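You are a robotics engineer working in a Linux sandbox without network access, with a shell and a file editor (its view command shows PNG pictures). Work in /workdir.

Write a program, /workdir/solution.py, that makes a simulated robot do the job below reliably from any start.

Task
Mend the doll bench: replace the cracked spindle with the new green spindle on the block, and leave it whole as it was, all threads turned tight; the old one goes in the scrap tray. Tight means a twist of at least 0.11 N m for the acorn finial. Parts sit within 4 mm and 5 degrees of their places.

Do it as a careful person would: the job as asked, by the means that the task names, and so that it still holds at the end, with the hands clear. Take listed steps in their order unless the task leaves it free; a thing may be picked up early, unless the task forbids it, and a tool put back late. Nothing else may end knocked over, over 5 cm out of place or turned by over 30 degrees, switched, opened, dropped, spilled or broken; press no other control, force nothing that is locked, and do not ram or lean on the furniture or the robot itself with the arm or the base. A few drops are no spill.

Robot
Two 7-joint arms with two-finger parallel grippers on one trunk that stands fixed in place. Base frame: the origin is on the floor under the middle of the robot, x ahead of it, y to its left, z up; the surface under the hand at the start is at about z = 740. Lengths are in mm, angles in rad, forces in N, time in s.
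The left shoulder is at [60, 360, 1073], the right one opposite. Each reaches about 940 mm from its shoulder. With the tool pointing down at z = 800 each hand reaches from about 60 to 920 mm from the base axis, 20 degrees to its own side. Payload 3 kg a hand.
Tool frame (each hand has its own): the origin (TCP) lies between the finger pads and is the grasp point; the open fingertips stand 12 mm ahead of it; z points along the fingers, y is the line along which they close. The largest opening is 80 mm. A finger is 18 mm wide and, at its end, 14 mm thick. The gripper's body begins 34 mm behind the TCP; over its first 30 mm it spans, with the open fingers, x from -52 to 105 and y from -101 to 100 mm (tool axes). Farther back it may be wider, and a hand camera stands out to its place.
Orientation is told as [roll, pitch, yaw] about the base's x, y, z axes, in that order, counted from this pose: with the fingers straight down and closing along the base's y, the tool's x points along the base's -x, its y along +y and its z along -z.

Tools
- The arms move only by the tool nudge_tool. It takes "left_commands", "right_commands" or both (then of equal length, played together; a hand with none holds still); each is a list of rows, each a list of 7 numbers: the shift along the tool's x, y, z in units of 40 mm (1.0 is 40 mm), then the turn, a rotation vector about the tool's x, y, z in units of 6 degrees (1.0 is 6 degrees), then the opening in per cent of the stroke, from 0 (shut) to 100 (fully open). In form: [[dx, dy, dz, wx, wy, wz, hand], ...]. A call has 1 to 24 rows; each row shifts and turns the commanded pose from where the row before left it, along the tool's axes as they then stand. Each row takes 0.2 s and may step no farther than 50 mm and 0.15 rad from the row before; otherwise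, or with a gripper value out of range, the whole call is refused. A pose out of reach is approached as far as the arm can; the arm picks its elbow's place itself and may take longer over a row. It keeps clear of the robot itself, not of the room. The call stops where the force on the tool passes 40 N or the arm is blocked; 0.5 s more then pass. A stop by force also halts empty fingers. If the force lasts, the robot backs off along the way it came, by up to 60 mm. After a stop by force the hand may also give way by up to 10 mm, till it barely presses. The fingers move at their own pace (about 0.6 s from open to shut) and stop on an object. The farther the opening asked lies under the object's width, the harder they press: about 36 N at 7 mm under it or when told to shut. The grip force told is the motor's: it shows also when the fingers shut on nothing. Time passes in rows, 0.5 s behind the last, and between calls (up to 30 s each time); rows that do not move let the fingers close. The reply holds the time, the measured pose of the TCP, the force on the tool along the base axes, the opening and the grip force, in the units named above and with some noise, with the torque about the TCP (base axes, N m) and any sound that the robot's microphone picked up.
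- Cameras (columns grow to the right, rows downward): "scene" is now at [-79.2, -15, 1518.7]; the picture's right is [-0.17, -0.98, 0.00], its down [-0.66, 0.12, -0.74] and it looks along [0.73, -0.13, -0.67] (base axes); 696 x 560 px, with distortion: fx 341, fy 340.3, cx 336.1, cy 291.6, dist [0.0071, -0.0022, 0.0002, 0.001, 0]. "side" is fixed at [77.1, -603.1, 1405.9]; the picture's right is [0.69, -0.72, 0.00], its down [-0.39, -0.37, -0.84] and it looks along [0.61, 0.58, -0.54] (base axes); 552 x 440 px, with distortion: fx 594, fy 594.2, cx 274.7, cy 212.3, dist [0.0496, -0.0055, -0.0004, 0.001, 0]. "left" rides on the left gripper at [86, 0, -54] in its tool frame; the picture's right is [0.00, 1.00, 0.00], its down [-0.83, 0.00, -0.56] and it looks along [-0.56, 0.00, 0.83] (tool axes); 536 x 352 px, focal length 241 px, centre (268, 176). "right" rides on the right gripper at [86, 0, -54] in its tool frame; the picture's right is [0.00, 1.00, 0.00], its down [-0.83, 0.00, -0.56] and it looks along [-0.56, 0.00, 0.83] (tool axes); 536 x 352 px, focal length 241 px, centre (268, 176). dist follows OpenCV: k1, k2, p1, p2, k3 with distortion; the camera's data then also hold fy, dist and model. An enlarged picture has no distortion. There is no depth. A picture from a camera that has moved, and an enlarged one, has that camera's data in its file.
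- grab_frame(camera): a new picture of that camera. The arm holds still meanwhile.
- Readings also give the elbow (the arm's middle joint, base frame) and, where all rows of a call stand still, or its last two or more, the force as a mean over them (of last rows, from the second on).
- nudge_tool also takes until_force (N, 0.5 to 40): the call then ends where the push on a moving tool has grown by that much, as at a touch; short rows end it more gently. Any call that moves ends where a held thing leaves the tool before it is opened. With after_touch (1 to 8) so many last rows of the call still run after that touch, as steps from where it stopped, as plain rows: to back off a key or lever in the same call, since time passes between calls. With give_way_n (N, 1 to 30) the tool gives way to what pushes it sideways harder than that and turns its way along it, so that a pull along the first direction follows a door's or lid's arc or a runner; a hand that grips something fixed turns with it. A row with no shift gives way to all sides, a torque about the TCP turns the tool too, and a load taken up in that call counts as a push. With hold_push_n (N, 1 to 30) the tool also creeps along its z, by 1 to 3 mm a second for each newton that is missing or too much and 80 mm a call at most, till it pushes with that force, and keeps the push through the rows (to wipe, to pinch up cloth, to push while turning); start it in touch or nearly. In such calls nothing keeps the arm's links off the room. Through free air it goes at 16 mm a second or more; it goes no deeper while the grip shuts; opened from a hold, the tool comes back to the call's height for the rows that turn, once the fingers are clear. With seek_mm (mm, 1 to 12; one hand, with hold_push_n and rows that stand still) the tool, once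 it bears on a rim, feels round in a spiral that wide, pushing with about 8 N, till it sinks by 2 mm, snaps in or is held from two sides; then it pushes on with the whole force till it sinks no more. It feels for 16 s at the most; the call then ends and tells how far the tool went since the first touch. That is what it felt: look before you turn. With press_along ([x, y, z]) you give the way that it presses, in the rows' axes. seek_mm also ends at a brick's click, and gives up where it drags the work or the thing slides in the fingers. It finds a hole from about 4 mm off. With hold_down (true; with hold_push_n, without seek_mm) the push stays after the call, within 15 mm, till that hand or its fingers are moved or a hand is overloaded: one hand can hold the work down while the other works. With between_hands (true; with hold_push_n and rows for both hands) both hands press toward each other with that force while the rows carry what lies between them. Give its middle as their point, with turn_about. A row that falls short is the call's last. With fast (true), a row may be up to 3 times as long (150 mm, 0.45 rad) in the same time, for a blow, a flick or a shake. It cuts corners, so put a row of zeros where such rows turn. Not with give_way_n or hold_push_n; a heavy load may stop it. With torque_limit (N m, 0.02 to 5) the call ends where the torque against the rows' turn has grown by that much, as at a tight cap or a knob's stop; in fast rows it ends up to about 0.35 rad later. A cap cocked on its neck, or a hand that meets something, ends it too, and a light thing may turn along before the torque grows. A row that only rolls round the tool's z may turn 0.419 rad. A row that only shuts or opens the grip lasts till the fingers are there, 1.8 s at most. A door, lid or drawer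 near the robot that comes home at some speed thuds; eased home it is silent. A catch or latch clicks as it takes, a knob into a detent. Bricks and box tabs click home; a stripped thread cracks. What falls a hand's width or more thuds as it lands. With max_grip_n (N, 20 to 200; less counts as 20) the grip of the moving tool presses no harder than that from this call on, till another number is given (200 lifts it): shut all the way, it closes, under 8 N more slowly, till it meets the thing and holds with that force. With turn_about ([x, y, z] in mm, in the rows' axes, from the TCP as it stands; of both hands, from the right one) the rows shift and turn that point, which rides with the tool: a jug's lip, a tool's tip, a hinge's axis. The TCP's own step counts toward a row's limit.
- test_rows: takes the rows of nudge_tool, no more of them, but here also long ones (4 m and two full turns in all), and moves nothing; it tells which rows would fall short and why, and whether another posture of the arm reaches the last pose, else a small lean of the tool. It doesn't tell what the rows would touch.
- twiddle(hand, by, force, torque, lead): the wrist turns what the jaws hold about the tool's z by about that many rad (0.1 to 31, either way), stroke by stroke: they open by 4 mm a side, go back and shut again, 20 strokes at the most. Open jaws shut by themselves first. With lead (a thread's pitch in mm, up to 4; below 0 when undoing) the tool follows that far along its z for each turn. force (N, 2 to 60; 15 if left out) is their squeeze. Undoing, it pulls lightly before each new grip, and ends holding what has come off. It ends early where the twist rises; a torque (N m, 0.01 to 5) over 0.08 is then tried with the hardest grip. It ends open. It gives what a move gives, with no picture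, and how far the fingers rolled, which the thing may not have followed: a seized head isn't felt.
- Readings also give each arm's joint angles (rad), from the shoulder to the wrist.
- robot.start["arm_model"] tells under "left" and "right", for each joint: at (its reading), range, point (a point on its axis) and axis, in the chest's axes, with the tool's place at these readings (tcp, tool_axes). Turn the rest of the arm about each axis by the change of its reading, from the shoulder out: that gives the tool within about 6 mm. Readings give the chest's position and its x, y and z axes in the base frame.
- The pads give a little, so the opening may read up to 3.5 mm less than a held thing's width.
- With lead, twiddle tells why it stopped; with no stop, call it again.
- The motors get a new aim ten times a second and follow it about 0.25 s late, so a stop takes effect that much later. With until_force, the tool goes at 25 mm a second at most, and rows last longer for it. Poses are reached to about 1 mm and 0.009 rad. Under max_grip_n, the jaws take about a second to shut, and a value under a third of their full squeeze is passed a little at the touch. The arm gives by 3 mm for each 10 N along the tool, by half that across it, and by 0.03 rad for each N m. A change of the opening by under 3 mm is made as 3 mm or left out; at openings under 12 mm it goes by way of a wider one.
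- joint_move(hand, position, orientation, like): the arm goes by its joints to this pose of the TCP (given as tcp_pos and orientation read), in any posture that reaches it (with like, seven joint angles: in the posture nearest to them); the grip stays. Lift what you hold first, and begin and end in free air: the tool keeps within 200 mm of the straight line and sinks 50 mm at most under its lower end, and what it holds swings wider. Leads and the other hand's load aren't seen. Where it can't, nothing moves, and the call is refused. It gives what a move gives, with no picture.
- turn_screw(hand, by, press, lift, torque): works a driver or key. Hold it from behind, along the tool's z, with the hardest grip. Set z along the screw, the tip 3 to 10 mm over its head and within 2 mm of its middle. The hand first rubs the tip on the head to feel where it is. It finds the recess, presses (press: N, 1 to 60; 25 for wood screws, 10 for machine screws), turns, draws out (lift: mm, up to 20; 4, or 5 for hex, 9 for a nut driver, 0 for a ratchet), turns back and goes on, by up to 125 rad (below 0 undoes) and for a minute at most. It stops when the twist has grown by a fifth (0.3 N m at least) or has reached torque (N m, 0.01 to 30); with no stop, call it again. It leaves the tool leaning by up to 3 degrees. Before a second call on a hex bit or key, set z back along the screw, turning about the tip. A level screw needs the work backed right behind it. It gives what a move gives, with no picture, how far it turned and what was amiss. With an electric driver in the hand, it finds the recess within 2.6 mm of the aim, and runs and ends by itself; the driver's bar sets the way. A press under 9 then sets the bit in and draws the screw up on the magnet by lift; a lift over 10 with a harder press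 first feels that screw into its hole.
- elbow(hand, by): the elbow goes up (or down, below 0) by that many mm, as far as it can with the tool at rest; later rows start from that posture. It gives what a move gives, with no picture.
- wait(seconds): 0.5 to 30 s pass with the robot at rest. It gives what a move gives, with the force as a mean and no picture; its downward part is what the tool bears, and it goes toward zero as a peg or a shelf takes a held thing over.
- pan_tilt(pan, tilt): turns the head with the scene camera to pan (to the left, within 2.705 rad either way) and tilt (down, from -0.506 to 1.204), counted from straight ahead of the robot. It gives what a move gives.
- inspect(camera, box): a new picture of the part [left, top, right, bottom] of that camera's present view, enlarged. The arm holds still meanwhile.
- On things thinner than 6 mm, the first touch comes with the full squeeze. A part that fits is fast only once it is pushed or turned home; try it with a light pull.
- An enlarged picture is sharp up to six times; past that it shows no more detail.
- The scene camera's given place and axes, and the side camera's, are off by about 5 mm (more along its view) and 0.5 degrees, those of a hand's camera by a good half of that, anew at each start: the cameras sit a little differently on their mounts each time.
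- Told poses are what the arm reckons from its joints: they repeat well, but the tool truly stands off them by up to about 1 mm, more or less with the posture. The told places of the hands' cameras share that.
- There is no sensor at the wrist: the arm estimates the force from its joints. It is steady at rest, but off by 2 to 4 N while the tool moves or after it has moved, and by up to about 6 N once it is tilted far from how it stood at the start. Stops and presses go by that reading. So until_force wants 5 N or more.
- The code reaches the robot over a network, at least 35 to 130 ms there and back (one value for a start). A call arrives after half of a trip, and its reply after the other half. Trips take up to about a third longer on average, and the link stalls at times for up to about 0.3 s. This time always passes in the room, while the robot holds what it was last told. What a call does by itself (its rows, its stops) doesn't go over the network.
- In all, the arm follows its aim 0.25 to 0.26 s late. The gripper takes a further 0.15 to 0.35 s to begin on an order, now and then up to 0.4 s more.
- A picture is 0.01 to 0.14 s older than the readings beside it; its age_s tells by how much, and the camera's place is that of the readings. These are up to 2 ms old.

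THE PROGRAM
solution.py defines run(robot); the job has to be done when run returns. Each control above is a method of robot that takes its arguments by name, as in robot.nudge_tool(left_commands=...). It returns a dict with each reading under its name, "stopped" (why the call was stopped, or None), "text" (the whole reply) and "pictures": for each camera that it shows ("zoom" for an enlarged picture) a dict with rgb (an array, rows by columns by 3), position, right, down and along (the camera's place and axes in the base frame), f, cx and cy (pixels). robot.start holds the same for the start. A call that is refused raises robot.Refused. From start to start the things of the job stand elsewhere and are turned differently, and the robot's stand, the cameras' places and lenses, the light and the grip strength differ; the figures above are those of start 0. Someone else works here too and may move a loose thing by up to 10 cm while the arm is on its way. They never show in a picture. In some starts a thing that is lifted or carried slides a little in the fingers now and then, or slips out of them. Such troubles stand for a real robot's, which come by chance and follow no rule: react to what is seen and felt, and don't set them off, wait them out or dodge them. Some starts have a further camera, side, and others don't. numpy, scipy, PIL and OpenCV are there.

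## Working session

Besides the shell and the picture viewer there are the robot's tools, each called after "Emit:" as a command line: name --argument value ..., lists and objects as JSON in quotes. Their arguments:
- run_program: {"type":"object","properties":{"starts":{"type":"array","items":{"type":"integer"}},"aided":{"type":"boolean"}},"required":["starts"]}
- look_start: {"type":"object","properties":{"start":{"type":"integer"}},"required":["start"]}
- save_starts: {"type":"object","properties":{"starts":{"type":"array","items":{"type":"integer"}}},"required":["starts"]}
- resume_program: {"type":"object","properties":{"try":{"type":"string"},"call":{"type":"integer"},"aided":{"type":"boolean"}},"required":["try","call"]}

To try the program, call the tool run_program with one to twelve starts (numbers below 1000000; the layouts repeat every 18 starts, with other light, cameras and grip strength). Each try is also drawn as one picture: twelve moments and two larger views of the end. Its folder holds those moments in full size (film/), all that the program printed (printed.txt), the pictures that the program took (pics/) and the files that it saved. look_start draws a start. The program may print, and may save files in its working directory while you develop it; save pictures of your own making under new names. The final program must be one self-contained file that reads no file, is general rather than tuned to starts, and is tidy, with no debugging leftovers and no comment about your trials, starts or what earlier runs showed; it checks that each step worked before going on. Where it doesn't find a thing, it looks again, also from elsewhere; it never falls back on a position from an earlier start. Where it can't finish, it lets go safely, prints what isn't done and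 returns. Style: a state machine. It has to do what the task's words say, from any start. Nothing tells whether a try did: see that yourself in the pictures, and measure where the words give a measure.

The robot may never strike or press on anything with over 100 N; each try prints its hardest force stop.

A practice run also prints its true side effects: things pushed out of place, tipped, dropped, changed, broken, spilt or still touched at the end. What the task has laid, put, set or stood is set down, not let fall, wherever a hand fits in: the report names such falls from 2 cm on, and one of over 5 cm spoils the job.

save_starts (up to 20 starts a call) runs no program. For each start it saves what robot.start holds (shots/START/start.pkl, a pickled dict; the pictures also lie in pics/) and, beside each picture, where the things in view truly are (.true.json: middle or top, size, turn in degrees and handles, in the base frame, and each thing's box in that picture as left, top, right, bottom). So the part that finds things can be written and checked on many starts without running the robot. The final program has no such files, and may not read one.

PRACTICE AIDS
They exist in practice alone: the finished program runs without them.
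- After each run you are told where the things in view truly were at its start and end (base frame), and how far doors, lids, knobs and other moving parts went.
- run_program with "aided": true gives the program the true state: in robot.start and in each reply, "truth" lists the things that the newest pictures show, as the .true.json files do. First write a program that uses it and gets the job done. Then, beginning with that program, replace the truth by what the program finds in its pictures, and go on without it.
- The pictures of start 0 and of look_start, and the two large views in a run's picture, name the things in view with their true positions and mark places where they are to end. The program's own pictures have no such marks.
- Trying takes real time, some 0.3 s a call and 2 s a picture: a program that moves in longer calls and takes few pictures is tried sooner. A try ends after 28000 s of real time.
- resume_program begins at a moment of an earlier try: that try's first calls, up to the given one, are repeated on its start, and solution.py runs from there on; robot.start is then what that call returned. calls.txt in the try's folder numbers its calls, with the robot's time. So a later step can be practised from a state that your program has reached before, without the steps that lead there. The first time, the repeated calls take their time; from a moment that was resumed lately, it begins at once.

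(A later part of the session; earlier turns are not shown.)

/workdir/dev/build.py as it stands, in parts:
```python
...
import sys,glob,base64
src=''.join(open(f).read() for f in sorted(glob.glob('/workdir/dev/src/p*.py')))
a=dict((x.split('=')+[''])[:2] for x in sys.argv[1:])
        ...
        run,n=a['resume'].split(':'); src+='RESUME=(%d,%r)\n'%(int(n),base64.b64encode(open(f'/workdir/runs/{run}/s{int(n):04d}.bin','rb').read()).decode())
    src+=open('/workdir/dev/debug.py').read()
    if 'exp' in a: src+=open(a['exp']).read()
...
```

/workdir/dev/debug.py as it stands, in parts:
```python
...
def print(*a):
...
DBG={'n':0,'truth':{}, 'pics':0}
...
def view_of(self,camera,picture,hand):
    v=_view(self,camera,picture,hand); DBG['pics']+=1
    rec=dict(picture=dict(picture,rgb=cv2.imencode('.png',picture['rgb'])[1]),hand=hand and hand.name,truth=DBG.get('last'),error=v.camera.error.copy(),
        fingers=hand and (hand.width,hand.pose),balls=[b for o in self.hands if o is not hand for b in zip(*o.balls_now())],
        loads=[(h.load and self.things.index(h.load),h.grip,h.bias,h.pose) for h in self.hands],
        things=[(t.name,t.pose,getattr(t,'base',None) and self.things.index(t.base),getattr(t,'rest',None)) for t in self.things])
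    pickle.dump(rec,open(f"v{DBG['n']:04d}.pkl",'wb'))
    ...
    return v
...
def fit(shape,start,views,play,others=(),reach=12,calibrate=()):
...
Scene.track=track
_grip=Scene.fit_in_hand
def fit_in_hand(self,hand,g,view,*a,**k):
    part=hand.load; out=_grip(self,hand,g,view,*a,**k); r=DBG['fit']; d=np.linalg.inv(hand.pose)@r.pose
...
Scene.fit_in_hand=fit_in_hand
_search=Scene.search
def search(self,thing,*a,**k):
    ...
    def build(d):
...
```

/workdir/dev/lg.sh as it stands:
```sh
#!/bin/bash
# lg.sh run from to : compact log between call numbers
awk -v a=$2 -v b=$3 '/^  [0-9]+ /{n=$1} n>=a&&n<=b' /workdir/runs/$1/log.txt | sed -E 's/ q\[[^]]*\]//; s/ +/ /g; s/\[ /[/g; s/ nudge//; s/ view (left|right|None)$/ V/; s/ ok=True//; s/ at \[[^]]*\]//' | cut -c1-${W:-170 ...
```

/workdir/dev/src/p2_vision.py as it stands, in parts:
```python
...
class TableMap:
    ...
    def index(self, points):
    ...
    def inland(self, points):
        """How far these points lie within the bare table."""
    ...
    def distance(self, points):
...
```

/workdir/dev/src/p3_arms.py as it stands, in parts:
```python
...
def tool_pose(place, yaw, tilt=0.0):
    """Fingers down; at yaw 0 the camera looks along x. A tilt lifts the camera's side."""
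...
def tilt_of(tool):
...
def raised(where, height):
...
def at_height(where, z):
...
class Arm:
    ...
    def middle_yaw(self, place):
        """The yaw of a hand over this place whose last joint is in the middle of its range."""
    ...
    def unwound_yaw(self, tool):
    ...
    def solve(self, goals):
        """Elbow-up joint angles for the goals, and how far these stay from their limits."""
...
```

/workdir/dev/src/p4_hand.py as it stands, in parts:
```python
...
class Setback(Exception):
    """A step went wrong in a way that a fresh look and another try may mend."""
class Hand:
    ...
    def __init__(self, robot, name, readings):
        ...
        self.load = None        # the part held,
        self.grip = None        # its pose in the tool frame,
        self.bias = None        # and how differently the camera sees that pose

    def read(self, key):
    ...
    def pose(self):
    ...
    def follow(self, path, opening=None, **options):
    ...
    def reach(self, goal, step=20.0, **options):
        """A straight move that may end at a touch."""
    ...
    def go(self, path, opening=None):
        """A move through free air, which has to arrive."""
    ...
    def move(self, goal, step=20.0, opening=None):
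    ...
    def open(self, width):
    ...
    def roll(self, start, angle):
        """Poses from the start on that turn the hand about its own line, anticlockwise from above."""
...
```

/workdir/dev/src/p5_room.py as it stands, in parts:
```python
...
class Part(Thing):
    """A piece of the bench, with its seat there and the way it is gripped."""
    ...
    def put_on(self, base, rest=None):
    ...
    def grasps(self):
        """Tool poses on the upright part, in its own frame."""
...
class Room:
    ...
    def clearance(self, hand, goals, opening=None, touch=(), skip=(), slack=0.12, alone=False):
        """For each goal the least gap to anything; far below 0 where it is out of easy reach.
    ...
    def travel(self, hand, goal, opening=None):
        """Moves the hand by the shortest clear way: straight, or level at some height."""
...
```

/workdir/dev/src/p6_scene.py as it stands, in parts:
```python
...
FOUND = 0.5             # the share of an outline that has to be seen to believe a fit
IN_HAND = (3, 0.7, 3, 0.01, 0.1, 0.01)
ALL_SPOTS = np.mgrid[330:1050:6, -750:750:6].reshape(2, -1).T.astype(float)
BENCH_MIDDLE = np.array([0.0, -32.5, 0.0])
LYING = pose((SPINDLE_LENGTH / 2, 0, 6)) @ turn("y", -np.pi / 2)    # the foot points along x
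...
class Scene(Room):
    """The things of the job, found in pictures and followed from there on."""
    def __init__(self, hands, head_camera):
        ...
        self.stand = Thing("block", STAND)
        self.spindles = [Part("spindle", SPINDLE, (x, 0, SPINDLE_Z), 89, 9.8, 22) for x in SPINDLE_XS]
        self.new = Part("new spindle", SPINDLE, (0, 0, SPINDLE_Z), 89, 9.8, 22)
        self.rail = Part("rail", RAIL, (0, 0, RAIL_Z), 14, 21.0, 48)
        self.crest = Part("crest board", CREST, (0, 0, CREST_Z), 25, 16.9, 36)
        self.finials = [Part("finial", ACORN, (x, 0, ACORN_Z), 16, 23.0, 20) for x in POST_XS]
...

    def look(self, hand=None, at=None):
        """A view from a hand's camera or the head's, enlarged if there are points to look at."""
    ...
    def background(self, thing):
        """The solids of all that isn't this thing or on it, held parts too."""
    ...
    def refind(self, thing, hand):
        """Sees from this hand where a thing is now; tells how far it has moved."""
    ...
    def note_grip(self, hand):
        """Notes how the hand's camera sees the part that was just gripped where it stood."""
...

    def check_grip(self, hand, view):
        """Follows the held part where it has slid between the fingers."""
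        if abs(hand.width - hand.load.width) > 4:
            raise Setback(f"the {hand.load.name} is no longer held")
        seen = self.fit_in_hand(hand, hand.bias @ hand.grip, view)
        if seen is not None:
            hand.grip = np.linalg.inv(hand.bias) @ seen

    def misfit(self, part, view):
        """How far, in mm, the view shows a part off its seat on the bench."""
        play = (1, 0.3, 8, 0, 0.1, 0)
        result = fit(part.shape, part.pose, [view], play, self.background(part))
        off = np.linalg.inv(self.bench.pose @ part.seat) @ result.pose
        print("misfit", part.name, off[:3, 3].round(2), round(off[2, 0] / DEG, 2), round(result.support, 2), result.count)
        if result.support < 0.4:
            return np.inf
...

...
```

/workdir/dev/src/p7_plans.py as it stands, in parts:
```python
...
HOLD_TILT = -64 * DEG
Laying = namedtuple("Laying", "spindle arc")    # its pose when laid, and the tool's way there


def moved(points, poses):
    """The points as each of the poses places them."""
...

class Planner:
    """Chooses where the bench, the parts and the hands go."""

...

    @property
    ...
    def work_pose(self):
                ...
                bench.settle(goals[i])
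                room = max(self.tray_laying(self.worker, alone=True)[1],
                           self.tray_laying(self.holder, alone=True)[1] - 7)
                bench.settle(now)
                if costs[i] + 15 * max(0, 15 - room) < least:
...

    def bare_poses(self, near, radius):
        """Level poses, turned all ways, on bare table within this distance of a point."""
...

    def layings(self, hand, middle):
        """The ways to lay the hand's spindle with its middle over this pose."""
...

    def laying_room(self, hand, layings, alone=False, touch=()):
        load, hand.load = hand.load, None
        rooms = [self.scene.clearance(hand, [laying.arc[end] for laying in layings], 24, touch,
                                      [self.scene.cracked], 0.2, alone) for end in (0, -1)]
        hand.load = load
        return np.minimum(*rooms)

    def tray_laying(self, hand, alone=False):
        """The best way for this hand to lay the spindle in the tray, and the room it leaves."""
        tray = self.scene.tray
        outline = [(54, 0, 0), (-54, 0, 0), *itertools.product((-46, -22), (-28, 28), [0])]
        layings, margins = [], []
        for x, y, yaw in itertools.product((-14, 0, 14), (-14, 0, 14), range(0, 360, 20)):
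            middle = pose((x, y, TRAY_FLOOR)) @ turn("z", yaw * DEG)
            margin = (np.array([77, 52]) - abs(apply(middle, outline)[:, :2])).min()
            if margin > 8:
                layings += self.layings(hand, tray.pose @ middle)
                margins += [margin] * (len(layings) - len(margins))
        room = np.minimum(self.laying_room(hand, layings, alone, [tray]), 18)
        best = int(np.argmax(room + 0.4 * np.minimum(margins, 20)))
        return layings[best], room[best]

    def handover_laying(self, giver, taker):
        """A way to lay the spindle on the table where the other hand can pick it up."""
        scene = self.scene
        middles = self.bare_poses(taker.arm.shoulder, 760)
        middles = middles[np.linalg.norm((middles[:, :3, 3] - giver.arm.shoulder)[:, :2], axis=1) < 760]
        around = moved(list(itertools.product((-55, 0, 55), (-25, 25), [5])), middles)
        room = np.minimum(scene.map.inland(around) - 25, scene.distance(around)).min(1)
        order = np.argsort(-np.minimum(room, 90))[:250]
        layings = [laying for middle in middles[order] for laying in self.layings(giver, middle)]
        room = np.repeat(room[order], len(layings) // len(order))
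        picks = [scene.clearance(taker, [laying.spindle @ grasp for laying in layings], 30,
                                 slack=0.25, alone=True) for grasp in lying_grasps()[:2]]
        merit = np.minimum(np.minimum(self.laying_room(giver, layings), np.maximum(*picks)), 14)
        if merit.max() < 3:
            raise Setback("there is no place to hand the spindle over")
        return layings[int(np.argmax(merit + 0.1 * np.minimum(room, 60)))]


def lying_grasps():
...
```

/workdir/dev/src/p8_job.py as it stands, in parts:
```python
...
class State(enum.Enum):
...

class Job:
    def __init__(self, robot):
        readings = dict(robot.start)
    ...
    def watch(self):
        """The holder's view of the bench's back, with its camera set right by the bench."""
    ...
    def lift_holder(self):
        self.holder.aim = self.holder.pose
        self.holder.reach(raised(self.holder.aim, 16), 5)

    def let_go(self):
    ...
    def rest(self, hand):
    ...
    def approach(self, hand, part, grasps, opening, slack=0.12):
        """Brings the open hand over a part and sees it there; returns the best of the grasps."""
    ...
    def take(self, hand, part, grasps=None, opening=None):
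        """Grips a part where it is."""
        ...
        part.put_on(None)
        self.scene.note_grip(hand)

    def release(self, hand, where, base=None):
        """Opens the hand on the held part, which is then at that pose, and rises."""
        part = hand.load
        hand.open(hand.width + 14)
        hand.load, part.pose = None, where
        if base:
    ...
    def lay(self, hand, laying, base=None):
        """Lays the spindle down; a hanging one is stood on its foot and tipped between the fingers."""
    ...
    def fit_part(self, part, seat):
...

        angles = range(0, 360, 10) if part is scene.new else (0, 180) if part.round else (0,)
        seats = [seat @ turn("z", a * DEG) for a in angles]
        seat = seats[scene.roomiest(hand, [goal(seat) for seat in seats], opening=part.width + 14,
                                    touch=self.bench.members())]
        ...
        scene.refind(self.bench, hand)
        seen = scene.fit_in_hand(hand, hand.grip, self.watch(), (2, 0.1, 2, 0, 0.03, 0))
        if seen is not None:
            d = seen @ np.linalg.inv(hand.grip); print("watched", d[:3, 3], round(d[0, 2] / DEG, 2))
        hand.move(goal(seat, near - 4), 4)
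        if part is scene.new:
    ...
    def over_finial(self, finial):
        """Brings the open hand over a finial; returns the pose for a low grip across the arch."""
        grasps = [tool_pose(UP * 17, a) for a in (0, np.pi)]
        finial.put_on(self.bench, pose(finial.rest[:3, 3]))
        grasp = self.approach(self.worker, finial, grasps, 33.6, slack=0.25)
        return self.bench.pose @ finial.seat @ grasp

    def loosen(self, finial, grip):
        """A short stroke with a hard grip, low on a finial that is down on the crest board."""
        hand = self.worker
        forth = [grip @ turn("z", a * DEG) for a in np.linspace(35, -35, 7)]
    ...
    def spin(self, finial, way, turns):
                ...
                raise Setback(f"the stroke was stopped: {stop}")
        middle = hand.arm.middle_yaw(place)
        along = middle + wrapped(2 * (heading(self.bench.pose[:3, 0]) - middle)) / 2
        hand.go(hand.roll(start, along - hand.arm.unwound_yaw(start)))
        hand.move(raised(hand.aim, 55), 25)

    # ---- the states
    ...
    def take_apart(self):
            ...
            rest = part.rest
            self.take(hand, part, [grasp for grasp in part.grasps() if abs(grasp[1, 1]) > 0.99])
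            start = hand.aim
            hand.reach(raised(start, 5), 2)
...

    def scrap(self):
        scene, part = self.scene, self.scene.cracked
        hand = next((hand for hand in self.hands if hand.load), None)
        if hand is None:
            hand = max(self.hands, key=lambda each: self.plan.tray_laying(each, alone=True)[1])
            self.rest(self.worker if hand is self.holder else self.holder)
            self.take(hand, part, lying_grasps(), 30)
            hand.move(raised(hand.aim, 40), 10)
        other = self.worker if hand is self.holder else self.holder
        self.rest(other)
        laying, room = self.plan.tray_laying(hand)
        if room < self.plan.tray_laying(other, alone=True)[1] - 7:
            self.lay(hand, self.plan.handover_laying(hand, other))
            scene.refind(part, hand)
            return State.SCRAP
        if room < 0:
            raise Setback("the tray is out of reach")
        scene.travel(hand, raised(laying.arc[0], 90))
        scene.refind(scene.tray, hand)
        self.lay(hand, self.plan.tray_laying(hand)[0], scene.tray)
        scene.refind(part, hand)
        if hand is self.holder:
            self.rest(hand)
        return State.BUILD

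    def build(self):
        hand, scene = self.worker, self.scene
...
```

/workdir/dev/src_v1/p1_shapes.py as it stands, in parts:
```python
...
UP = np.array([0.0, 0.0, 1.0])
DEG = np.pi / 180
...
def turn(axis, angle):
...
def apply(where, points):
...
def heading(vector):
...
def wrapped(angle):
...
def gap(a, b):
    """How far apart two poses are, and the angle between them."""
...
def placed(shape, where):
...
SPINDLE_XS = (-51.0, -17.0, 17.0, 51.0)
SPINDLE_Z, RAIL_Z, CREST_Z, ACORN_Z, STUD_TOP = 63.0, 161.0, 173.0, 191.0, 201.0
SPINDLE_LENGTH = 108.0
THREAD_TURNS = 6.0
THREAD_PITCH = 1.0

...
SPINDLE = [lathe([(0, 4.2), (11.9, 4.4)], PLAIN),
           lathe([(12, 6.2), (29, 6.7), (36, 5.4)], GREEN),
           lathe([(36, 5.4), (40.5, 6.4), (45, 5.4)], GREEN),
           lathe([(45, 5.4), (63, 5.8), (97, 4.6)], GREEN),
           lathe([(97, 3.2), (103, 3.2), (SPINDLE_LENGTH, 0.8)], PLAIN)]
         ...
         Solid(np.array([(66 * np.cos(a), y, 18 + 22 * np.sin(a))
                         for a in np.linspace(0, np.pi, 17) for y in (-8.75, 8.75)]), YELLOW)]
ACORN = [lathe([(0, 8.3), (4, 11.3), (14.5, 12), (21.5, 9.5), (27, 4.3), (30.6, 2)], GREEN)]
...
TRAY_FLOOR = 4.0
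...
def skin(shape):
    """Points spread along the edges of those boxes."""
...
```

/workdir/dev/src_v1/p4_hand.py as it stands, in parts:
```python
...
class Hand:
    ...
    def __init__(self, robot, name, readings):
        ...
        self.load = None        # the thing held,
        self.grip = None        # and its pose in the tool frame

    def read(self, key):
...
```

View /workdir/pics/show.png

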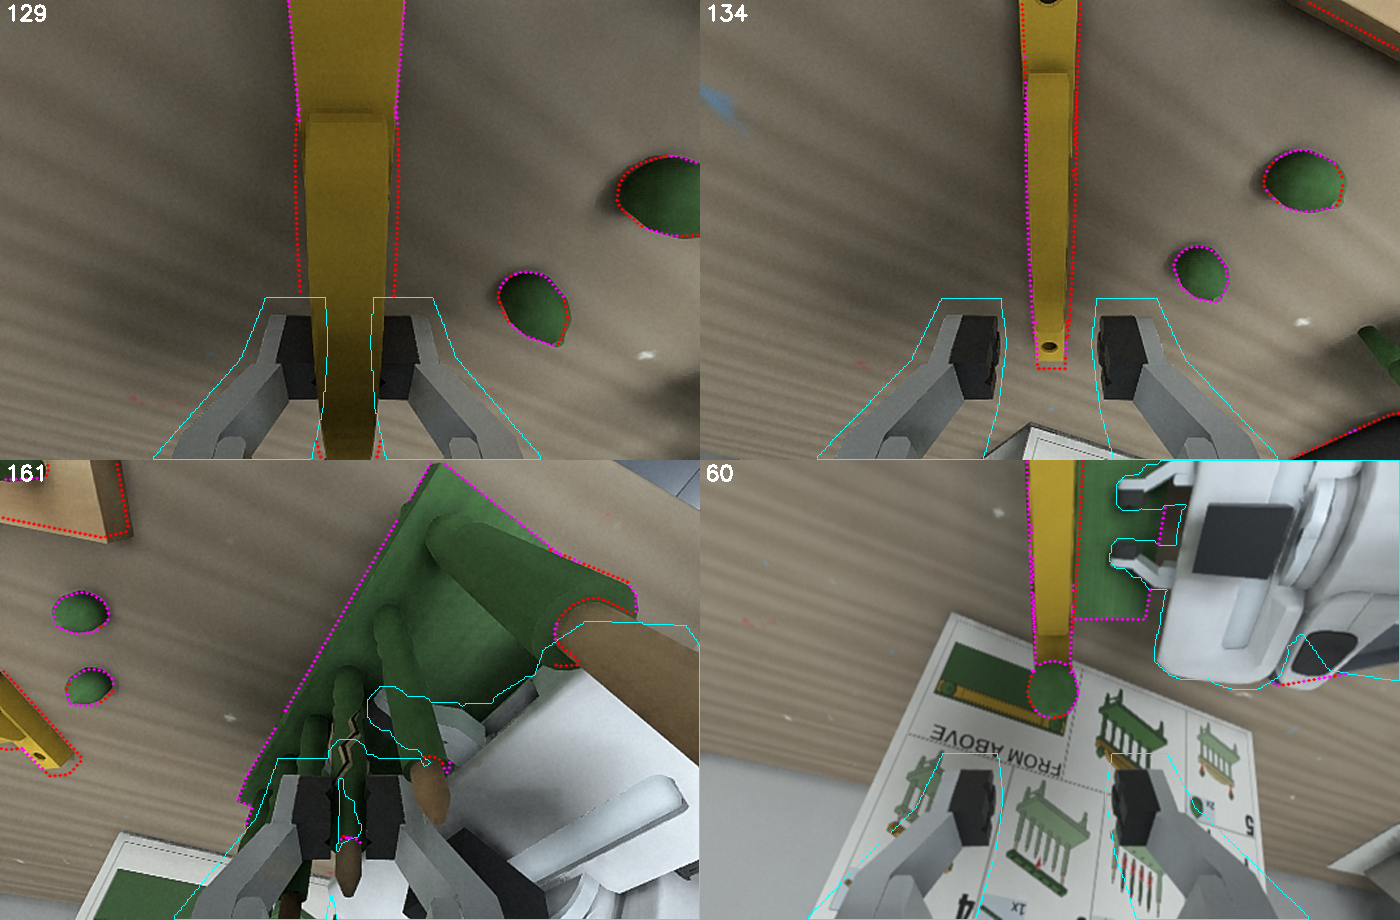

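```bash
cd /workdir; python3 - <<'E'
def sub(p,*pairs):
    p='/workdir/dev/src/'+p; s=open(p).read()
    for a,b in zip(pairs[::2],pairs[1::2]):
        assert a in s,a
        s=s.replace(a,b)
    open(p,'w').write(s)
sub('p1_shapes.py','(-8.75, 8.75)','(-7.2, 7.2)')
s=open('dev/src/p6_scene.py').read()
a=s.index('    def fit_in_hand'); b=s.index('    def misfit')
s=s[:a]+'''    def check_grip(self, hand, view):
        """Follows the held part where the view shows that it has slid between the fingers."""
        part = hand.load
        if abs(hand.width - part.width) > 4:
            raise Setback(f"the {part.name} is no longer held")
        end_on = view.camera is hand.camera and not part.round
        play = (0 if end_on else 3, 0.7 * (view.camera is hand.camera), 3, 0, 0.1, 0)
        result = fit(placed(part.shape, hand.grip), hand.pose, [view], play, self.background(part))
        slide = np.linalg.inv(hand.pose) @ result.pose
        foot = apply(hand.grip, part.skin[part.skin[:, 2] < 5])
        shift = np.linalg.norm(apply(slide, foot) - foot, axis=1).max()
        if result.support > FOUND and result.count >= 20 and shift > (1.5 if view.camera is hand.camera else 0.5):
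            hand.grip = slide @ hand.grip

'''+s[b:]
s=s.replace("IN_HAND = (3, 0.7, 3, 0.01, 0.1, 0.01)\n","").replace("(0, 0, CREST_Z), 25, 16.9, 36)","(0, 0, CREST_Z), 20, 17.0, 36)")
open('dev/src/p6_scene.py','w').write(s)
sub('p4_hand.py','''        self.grip = None        # its pose in the tool frame,
        self.bias = None        # and how differently the camera sees that pose
''','''        self.grip = None        # and its pose in the tool frame
''')
sub('p8_job.py','''        self.scene.note_grip(hand)
''','',
'''        seen = scene.fit_in_hand(hand, hand.grip, self.watch(), (2, 0.1, 2, 0, 0.03, 0))
        if seen is not None:
            d = seen @ np.linalg.inv(hand.grip); print("watched", d[:3, 3], round(d[0, 2] / DEG, 2))
''','''        scene.check_grip(hand, self.watch())
''',
'''        self.holder.aim = self.holder.pose
        self.holder.reach(raised(self.holder.aim, 16), 5)
''','''        self.holder.aim = self.holder.pose
        self.holder.move(raised(self.holder.aim, 16), 8)
''',
'''        angles = range(0, 360, 10) if part is scene.new else (0, 180) if part.round else (0,)
        seats = [seat @ turn("z", a * DEG) for a in angles]
''','''        yaws = inward(part) if part in scene.finials else np.arange(0, 360, 10 if part.round else 360) * DEG
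        seats = [seat @ turn("z", yaw) for yaw in yaws]
''',
'''        grasps = [tool_pose(UP * 17, a) for a in (0, np.pi)]
        finial.put_on(self.bench, pose(finial.rest[:3, 3]))
        grasp = self.approach(self.worker, finial, grasps, 33.6, slack=0.25)
        return self.bench.pose @ finial.seat @ grasp
''','''        finial.put_on(self.bench, pose(finial.rest[:3, 3]))
        self.approach(self.worker, finial, [tool_pose(UP * 17, yaw) for yaw in inward(finial)], 33.6)
        grips = np.array([self.bench.pose @ finial.seat @ tool_pose(UP * 17, yaw) for yaw in (0, np.pi)])
        grip = grips[np.argmax(self.worker.arm.solve(grips)[1])]
        self.worker.move(at_height(grip, self.worker.aim[2, 3]), 40)
        return grip
''',
'''            self.take(hand, part, [grasp for grasp in part.grasps() if abs(grasp[1, 1]) > 0.99])
''','''            self.take(hand, part, [tool_pose(UP * part.grip_z, yaw) for yaw in inward(part)] if part.round else None)
''',
'''class Job:
''','''def inward(finial):
    """Yaws of a hand over this finial, from the bench's own, whose camera faces the bench."""
    return np.array([-25, 0, 25]) * DEG + np.pi * (finial.seat[0, 3] > 0)


class Job:
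''',
'''        middle = hand.arm.middle_yaw(place)
        along = middle + wrapped(2 * (heading(self.bench.pose[:3, 0]) - middle)) / 2
        hand.go(hand.roll(start, along - hand.arm.unwound_yaw(start)))
        hand.move(raised(hand.aim, 55), 25)
''','''        hand.move(raised(start, 55), 25)
''')
p='/workdir/dev/debug.py'; s=open(p).read()
a=s.index('_grip=Scene.fit_in_hand'); b=s.index('_search=Scene.search')
s=s[:a]+'''_grip=Scene.check_grip
def check_grip(self,hand,view):
    part=hand.load; g=hand.grip; _grip(self,hand,view); r=DBG['fit']; d=np.linalg.inv(hand.pose)@r.pose
    msg=f"    grip {part.name} {view.camera.name} s{r.support:.2f} n{r.count} shift {d[:3,3]} pitch {d[0,2]/DEG:.1f} foot {(d@g-g)[:3,3]} used={g is not hand.grip}"
    if DBG.get('last'):
        c=apply(hand.pose@hand.grip,(part.boxes[:,0].min(0)+part.boxes[:,1].max(0))/2)
        t=min((t for t in DBG['last'] if 'centre' in t),key=lambda t:np.linalg.norm(c-t['centre']),default=None)
        if t: msg+=f" ERR {hand.pose[:3,:3].T@(c-t['centre'])} tilt {t['tilt']}"
    print(msg)
Scene.check_grip=check_grip
'''+s[b:]
s=s.replace("h.grip,h.bias,h.pose","h.grip,None,h.pose")
open(p,'w').write(s)
E
cat > dev/sub.py <<'E'
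def sub(p,*pairs):
    import glob
    p=glob.glob('/workdir/dev/src/'+p+'*.py')[0]; s=open(p).read()
    for a,b in zip(pairs[::2],pairs[1::2]):
        assert s.count(a)==1,(s.count(a),a)
        s=s.replace(a,b)
    open(p,'w').write(s)
def between(p,start,end,new):
    import glob
    p=glob.glob('/workdir/dev/src/'+p+'*.py')[0]; s=open(p).read()
    a=s.index(start); b=s.index(end,a+1) if end else len(s)
    open(p,'w').write(s[:a]+new+s[b:])
E
cat > dev/x1.py <<'E'
def EXPERIMENT(job):
    hand=job.worker; sc=job.scene
    job.rest(job.holder)
    laying=job.plan.handover_laying(hand,job.holder); first=laying.arc[0]
    sc.travel(hand,raised(first,45)); hand.move(raised(first,6),12)
    def show(tag):
        sc.look(hand); t=[t for t in DBG['last'] if t['name'].startswith('cracked')]
        if t:
            t=t[0]; c=apply(np.linalg.inv(hand.pose),t['centre']); a=(t['tilt']*DEG-tilt_of(hand.pose)); d=np.array([np.sin(a),0,np.cos(a)])
            print('EXP',tag,'centre in tool',c,'lean',t['tilt'],'along',round(c@d,1),'across',round(c@np.array([np.cos(a),0,-np.sin(a)]),1),'w',hand.width,'z',t['centre'][2])
    show('start')
    for i in range(0,12,2):
        stop=hand.follow(laying.arc[i:i+2],max_grip_n=20); show(i)
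        if stop: break
E
python3 dev/build.py resume=020_start13:168 exp=dev/x1.py
```

```text
(no output)
```

Emit:
resume_program --try "runs/020_start13" --call 168 --aided true

```text
start 13: the program ran to its end; ended at 368 s after 22 calls; force stops 0; side effects: doll cracked is still touched; picture: runs/021_start13/film.png
truly, at the start (base frame, mm): doll bench seat middle [687.0, 73.0, 841.0], turned -82.0 degrees; green spindle middle [712.0, 128.0, 857.0], turned -82.0 degrees; green spindle middle [716.0, 94.0, 857.0], turned -82.0 degrees; green spindle middle [600.0, -206.0, 806.0], turned -80.0 degrees; green spindle middle [726.0, 27.0, 857.0], turned -82.0 degrees; spindle rail middle [719.0, 77.0, 907.0], turned -82.0 degrees; yellow crest board middle [719.0, 77.0, 933.0], turned -82.0 degrees; acorn finial middle [707.0, 165.0, 946.0], turned -82.0 degrees; acorn finial middle [731.0, -10.0, 946.0], turned -82.0 degrees; cracked spindle middle [721.0, 61.0, 857.0], turned -82.0 degrees; doll scrap top [854.0, 132.0, 744.0], turned -176.0 degrees; block middle [605.0, -233.0, 752.0], turned -80.0 degrees
truly, at the end (base frame, mm): doll bench seat middle [648.0, -8.0, 841.0], turned 171.0 degrees; green spindle middle [693.0, -48.0, 857.0], turned 171.0 degrees; green spindle middle [659.0, -43.0, 857.0], turned 171.0 degrees; green spindle middle [600.0, -206.0, 806.0], turned -80.0 degrees; green spindle middle [592.0, -32.0, 857.0], turned 171.0 degrees; spindle rail middle [700.0, -400.0, 746.0], turned -150.0 degrees; yellow crest board middle [754.0, -285.0, 760.0], turned -150.0 degrees; acorn finial middle [741.0, -200.0, 756.0], turned 119.0 degrees; acorn finial middle [680.0, -200.0, 756.0], turned 104.0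 degrees; cracked spindle middle [619.0, 149.0, 746.0], turned 40.0 degrees; doll scrap top [854.0, 132.0, 744.0], turned -176.0 degrees; scrap tray middle [854.0, 132.0, 756.0], turned -176.0 degrees; red jar middle [625.0, 570.0, 755.0], turned -90.0 degrees; block middle [605.0, -233.0, 752.0], turned -80.0 degrees; blue jar middle [725.0, 560.0, 755.0], turned -90.0 degrees; flask middle [826.0, 557.0, 751.0], turned -82.0 degrees
```

```bash
cd /workdir; dev/lg.sh 021_start13 169 195 | grep -v " V$"; python3 - <<'E'
import cv2,glob,numpy as np
fs=sorted(glob.glob('/workdir/runs/021_start13/pics/*right*.png'))[-7:]
ims=[cv2.imread(f)[:,168:368] for f in fs]; cv2.imwrite('/workdir/pics/show.png',np.hstack(ims))
E
```

```text
 169 l t341 n4 [647.5,-14.4,830.2] y-99.2 t-64.0 F[0.9,2.0,0.7] Tz0.03 w24.2 g0.1 
 170 l t343 n3 [649.3,-15.7,845.2] y-99.1 t-64.9 F[-0.3,2.5,-0.2] Tz0.07 w24.2 g0.1 
 171 l t344 n5 [658.4,59.4,845.3] y-98.8 t-63.8 F[1.0,1.6,0.3] Tz-0.04 w24.2 g0.0 
 172 l t346 n5 [664.0,98.6,945.9] y-98.8 t-63.8 F[0.5,2.1,0.2] Tz0.01 w24.2 g0.1 
 173 l t347 n2 [665.1,98.2,944.4] y-99.2 t-64.2 F[-0.6,1.6,-0.6] Tz0.17 w24.2 g0.1 
 174 l t351 n16 [400.3,431.5,1178.4] y-0.1 t-0.0 F[0.2,0.7,-0.6] Tz0.04 w24.2 g0.0 
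 175 l t352 n2 [400.6,429.9,1180.1] y-0.1 t0.1 F[0.0,1.0,-1.1] Tz-0.03 w24.2 g0.1 
 176 r t358 n20 [626.4,129.5,866.7] y-240.1 t27.1 F[0.7,1.1,-2.6] Tz0.14 w9.7 g26.7 
 177 r t360 n5 [626.2,129.2,827.5] y-240.1 t27.1 F[-0.3,2.5,-0.2] Tz0.2 w9.7 g26.8 
EXP start centre in tool [0.51 -0.54 35.65] lean 27 along 35.6 across 0.6 w 9.7 z 796.0
 179 r t361 n3 [622.4,136.3,819.0] y-240.0 t24.5 F[-0.2,1.5,1.9] Tz0.23 w9.9 g16.8 
EXP 0 centre in tool [3.89 0.62 35.85] lean 31 along 36.1 across -0.2 w 9.9 z 788.0
 181 r t362 n3 [616.3,146.7,809.5] y-240.1 t19.5 F[1.2,1.0,-1.5] Tz0.32 w9.9 g16.6 
EXP 2 centre in tool [11.11 0.03 33.12] lean 45 along 34.7 across -4.2 w 9.9 z 782.0
 183 r t364 n3 [610.4,156.0,797.7] y-240.1 t14.9 F[-0.4,1.6,-0.7] Tz0.28 w9.9 g16.5 
EXP 4 centre in tool [17.57 -0.5 29.2 ] lean 55 along 33.7 across -5.4 w 9.9 z 774.0
 185 r t365 n3 [605.7,163.3,784.7] y-240.0 t9.6 F[-0.1,2.3,1.5] Tz0.23 w9.9 g17.0 
EXP 6 centre in tool [23.16 0.1 23.91] lean 67 along 32.4 across -7.7 w 9.9 z 765.0
 187 r t366 n3 [602.5,169.2,770.5] y-240.1 t4.8 F[1.7,1.9,-2.4] Tz0.25 w9.9 g17.2 
EXP 8 centre in tool [25.45 -0.1 17.7 ] lean 79 along 29.3 across -10.1 w 9.9 z 755.0
 189 r t368 n3 [603.5,172.5,763.2] y-240.1 t0.9 F[0.3,0.9,1.5] Tz0.23 w0.0 g0.1 stopped in row 3 (right hand): the held thing left the tool; the commanded pose is now the
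EXP 10 centre in tool [27.82 -1.69 17.65] lean 92 along 27.5 across -18.2 w 0.0 z 746.0
```

View /workdir/pics/show.png

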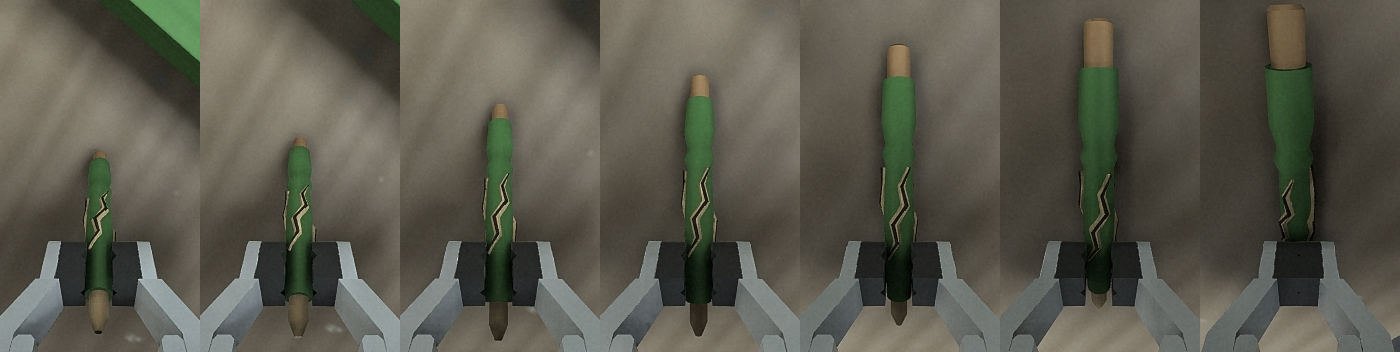

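```bash
cd /workdir; python3 - <<'E'
exec(open('dev/sub.py').read())
between('p7','    def layings(self',None,'''    def laying_room(self, hand, layings, alone=False, touch=()):
        load, hand.load = hand.load, None
        rooms = [self.scene.clearance(hand, [laying.arc[end] for laying in layings], 24, touch,
                                      [self.scene.cracked], 0.2, alone) for end in (0, -1)]
        hand.load = load
        return np.minimum(*rooms)

    def tray_laying(self, hand, grip, alone=False):
        """The best way to lay a spindle in the tray from this grip, and the room it leaves."""
        tray = self.scene.tray
        outline = [(54, 0, 0), (-54, 0, 0), *itertools.product((-42, -18), (-28, 28), [0])]
        options, margins = [], []
        for x, y, yaw in itertools.product((-14, 0, 14), (-14, 0, 14), range(0, 360, 20)):
            middle = pose((x, y, TRAY_FLOOR)) @ turn("z", yaw * DEG)
            margin = (np.array([77, 52]) - abs(apply(middle, outline)[:, :2])).min()
            if margin > 8:
                options += layings(tray.pose @ middle, grip)
                margins += [margin] * (len(options) - len(margins))
        room = np.minimum(self.laying_room(hand, options, alone, [tray]), 18)
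        best = int(np.argmax(room + 0.4 * np.minimum(margins, 20)))
        return options[best], room[best]

    def scrap_grasps(self, hand):
        """The grasps on a lying spindle with which this hand has most room at the tray, and that room."""
        rooms = [self.tray_laying(hand, np.linalg.inv(grasp), True)[1] for grasp in LYING_GRASPS]
        return [grasp for grasp, room in zip(LYING_GRASPS, rooms) if room > max(rooms) - 5], max(rooms)

    def scrap_room(self):
        """The room that is left at the tray, less some if it takes the holder to get there."""
        room = self.tray_laying(self.worker, HANGING, alone=True)[1]
        return room if room > 11 else max(room, self.scrap_grasps(self.holder)[1] - 7)

    def handover_laying(self, giver, taker):
        """A way to lay the spindle on the table where the other hand can pick it up."""
        scene = self.scene
        middles = self.bare_poses(taker.arm.shoulder, 760)
        middles = middles[np.linalg.norm((middles[:, :3, 3] - giver.arm.shoulder)[:, :2], axis=1) < 760]
        around = moved(list(itertools.product((-55, 0, 55), (-25, 25), [5])), middles)
        space = np.minimum(scene.map.inland(around) - 25, scene.distance(around)).min(1)
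        order = np.argsort(-space)[:300]
        options = [laying for middle in middles[order] for laying in layings(middle, giver.grip)]
        space = np.repeat(space[order], len(options) // len(order))
        picks = [scene.clearance(taker, [laying.spindle @ grasp for laying in options], 30,
                                 slack=0.25, alone=True) for grasp in self.scrap_grasps(taker)[0]]
        room = np.minimum(self.laying_room(giver, options), np.max(picks, axis=0))
        if room.max() < 3:
            raise Setback("there is no place to hand the spindle over")
        return options[int(np.argmax(np.minimum(room, 14) + 0.1 * np.minimum(space, 70)))]
''')
sub('p7','''Laying = namedtuple("Laying", "spindle arc")    # its pose when laid, and the tool's way there
''','''HANGING = np.linalg.inv(tool_pose(UP * SPINDLE_GRIP_Z, 0))     # the grip on a spindle's top
LYING_GRASPS = [np.linalg.inv(LYING) @ tool_pose((-28, 0, 13 + 0.1 * tilt), yaw, tilt * DEG)
                for yaw in (0, np.pi) for tilt in (0, 14, 26)]
Laying = namedtuple("Laying", "spindle arc")    # its pose when laid, and the tool's way there
''','''class Planner:''','''def layings(middle, grip):
    """The ways to lay a spindle down from this grip, with its middle over that pose.

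    One that hangs is stood on its foot and tipped over; it then turns about the fingertips.
    """
    spindle = middle @ LYING
    if abs(grip[2, 2]) < 0.7:
        return [Laying(spindle, [spindle @ np.linalg.inv(grip)])]
    length = grip[2, 3] - 10.5
    tips = [(SPINDLE_LENGTH / 2 - length * np.sin(lean), 0, length * np.cos(lean) + 4 * np.sin(lean))
            for lean in np.linspace(27, 77, 11) * DEG]
    return [Laying(spindle, [middle @ tool_pose(tip, np.pi * (side > 0), side * tilt) @ pose(-10 * UP)
                             for tip, tilt in zip(tips, np.linspace(27, last_tilt, 11) * DEG)])
            for side, last_tilt in ((1, 27), (1, 14), (1, 0), (-1, 0))]


class Planner:''','''                room = max(self.tray_laying(self.worker, alone=True)[1],
                           self.tray_laying(self.holder, alone=True)[1] - 7)
''','''                room = self.scrap_room()
''')
sub('p1','SPINDLE_LENGTH = 108.0\n','SPINDLE_LENGTH = 108.0\nSPINDLE_GRIP_Z = 89.0\n')
sub('p6','''[Part("spindle", SPINDLE, (x, 0, SPINDLE_Z), 89, 9.8, 22) for x in SPINDLE_XS]
        self.new = Part("new spindle", SPINDLE, (0, 0, SPINDLE_Z), 89, 9.8, 22)''','''[Part("spindle", SPINDLE, (x, 0, SPINDLE_Z), SPINDLE_GRIP_Z, 9.8, 22)
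                         for x in SPINDLE_XS]
        self.new = Part("new spindle", SPINDLE, (0, 0, SPINDLE_Z), SPINDLE_GRIP_Z, 9.8, 22)''')
sub('p8','''        if stop:
            raise Setback(f"laying the spindle down was stopped: {stop}")
        self.release(hand, laying.spindle, base)
''','''        if stop and gap(hand.pose, laying.arc[-1])[0] > 20:
            raise Setback(f"laying the spindle down was stopped: {stop}")
        self.release(hand, laying.spindle, base)
''','hand.open(hand.width + 14)\n        hand.load, part.pose','hand.open(part.width + 14)\n        hand.load, part.pose')
between('p8','    def scrap(self):','    def build(self):','''    def scrap(self):
        scene, part = self.scene, self.scene.cracked
        hand = next((hand for hand in self.hands if hand.load), None)
        if hand is None:
            hand = max(self.hands, key=lambda each: self.plan.scrap_grasps(each)[1])
            self.rest(self.worker if hand is self.holder else self.holder)
            self.take(hand, part, self.plan.scrap_grasps(hand)[0], 30)
            hand.move(raised(hand.aim, 40), 10)
        other = self.worker if hand is self.holder else self.holder
        self.rest(other)
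        laying, room = self.plan.tray_laying(hand, hand.grip)
        if room < 11 and room < self.plan.scrap_grasps(other)[1] - 7:
            self.lay(hand, self.plan.handover_laying(hand, other))
            scene.refind(part, hand)
            return State.SCRAP
        if room < 0:
            raise Setback("the tray is out of reach")
        scene.travel(hand, raised(laying.arc[0], 90))
        scene.refind(scene.tray, hand)
        self.lay(hand, self.plan.tray_laying(hand, hand.grip)[0], scene.tray)
        scene.refind(part, hand)
        if hand is self.holder:
            self.rest(hand)
        return State.BUILD

''')
E
python3 dev/build.py resume=020_start13:168
```

```text
(no output)
```

Emit:
resume_program --try "runs/020_start13" --call 168 --aided true

```text
start 13: the program ran to its end; ended at 402 s after 35 calls; force stops 0; side effects: none; picture: runs/022_start13/film.png
truly, at the start (base frame, mm): doll bench seat middle [687.0, 73.0, 841.0], turned -82.0 degrees; green spindle middle [712.0, 128.0, 857.0], turned -82.0 degrees; green spindle middle [716.0, 94.0, 857.0], turned -82.0 degrees; green spindle middle [600.0, -206.0, 806.0], turned -80.0 degrees; green spindle middle [726.0, 27.0, 857.0], turned -82.0 degrees; spindle rail middle [719.0, 77.0, 907.0], turned -82.0 degrees; yellow crest board middle [719.0, 77.0, 933.0], turned -82.0 degrees; acorn finial middle [707.0, 165.0, 946.0], turned -82.0 degrees; acorn finial middle [731.0, -10.0, 946.0], turned -82.0 degrees; cracked spindle middle [721.0, 61.0, 857.0], turned -82.0 degrees; doll scrap top [854.0, 132.0, 744.0], turned -176.0 degrees; block middle [605.0, -233.0, 752.0], turned -80.0 degrees
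truly, at the end (base frame, mm): doll bench seat middle [648.0, -8.0, 841.0], turned 171.0 degrees; green spindle middle [693.0, -48.0, 857.0], turned 171.0 degrees; green spindle middle [659.0, -43.0, 857.0], turned 171.0 degrees; green spindle middle [600.0, -206.0, 806.0], turned -80.0 degrees; green spindle middle [592.0, -32.0, 857.0], turned 171.0 degrees; spindle rail middle [700.0, -400.0, 746.0], turned -150.0 degrees; yellow crest board middle [754.0, -285.0, 760.0], turned -150.0 degrees; acorn finial middle [741.0, -200.0, 756.0], turned 119.0 degrees; acorn finial middle [680.0, -200.0, 756.0], turned 104.0 degrees; cracked spindle middle [837.0, 141.0, 750.0], turned -70.0 degrees; doll scrap top [855.0, 129.0, 744.0], turned -176.0 degrees; scrap tray middle [855.0, 129.0, 756.0], turned -176.0 degrees; leaflet middle [1064.0, 15.0, 873.0], turned -94.0 degrees; block middle [605.0, -233.0, 752.0], turned -80.0 degrees
Trying to lay the cracked spindle in the tray: the cracked spindle isn't where it was.
Trying to lay the cracked spindle in the tray: the left hand has no room at [813. 134. 757.].
```

```bash
cd /workdir; ls; ls dev dev/src runs; wc -l dev/src/*
```

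```text
dev
pics
runs
shots
solution.py
start0
summ.py
dev:
build.py
debug.py
e1.py
e10.py
e11.py
e2.py
e3.py
e4.py
e5.py
e6.py
e7.py
e8.py
e9.py
lg.sh
lib0.py
mont.py
off.py
rect.py
show.py
src
src_v1
sub.py
t1.py
t2.py
t3.py
t4.py
t5.py
t6.py
vt.py
x1.py

dev/src:
p1_shapes.py
p2_vision.py
p3_arms.py
p4_hand.py
p5_room.py
p6_scene.py
p7_plans.py
p8_job.py

runs:
002_start9
003_start9
004_start9
005_start9
006_start8
007_start8
008_start9
009_start9
010_start10
010_start4
010_start9
011_start9
012_start9
013_start9
014_start9
015_start9
016_start0
016_start9
017_start1
017_start2
017_start3
017_start4
017_start5
017_start6
017_start7
017_start8
018_start10
018_start11
018_start12
018_start13
018_start14
018_start15
018_start16
018_start17
019_start0
019_start8
020_start0
020_start13
021_start13
022_start13
  143 dev/src/p1_shapes.py
  310 dev/src/p2_vision.py
  109 dev/src/p3_arms.py
  118 dev/src/p4_hand.py
  145 dev/src/p5_room.py
  129 dev/src/p6_scene.py
  218 dev/src/p7_plans.py
  449 dev/src/p8_job.py
 1621 total
```

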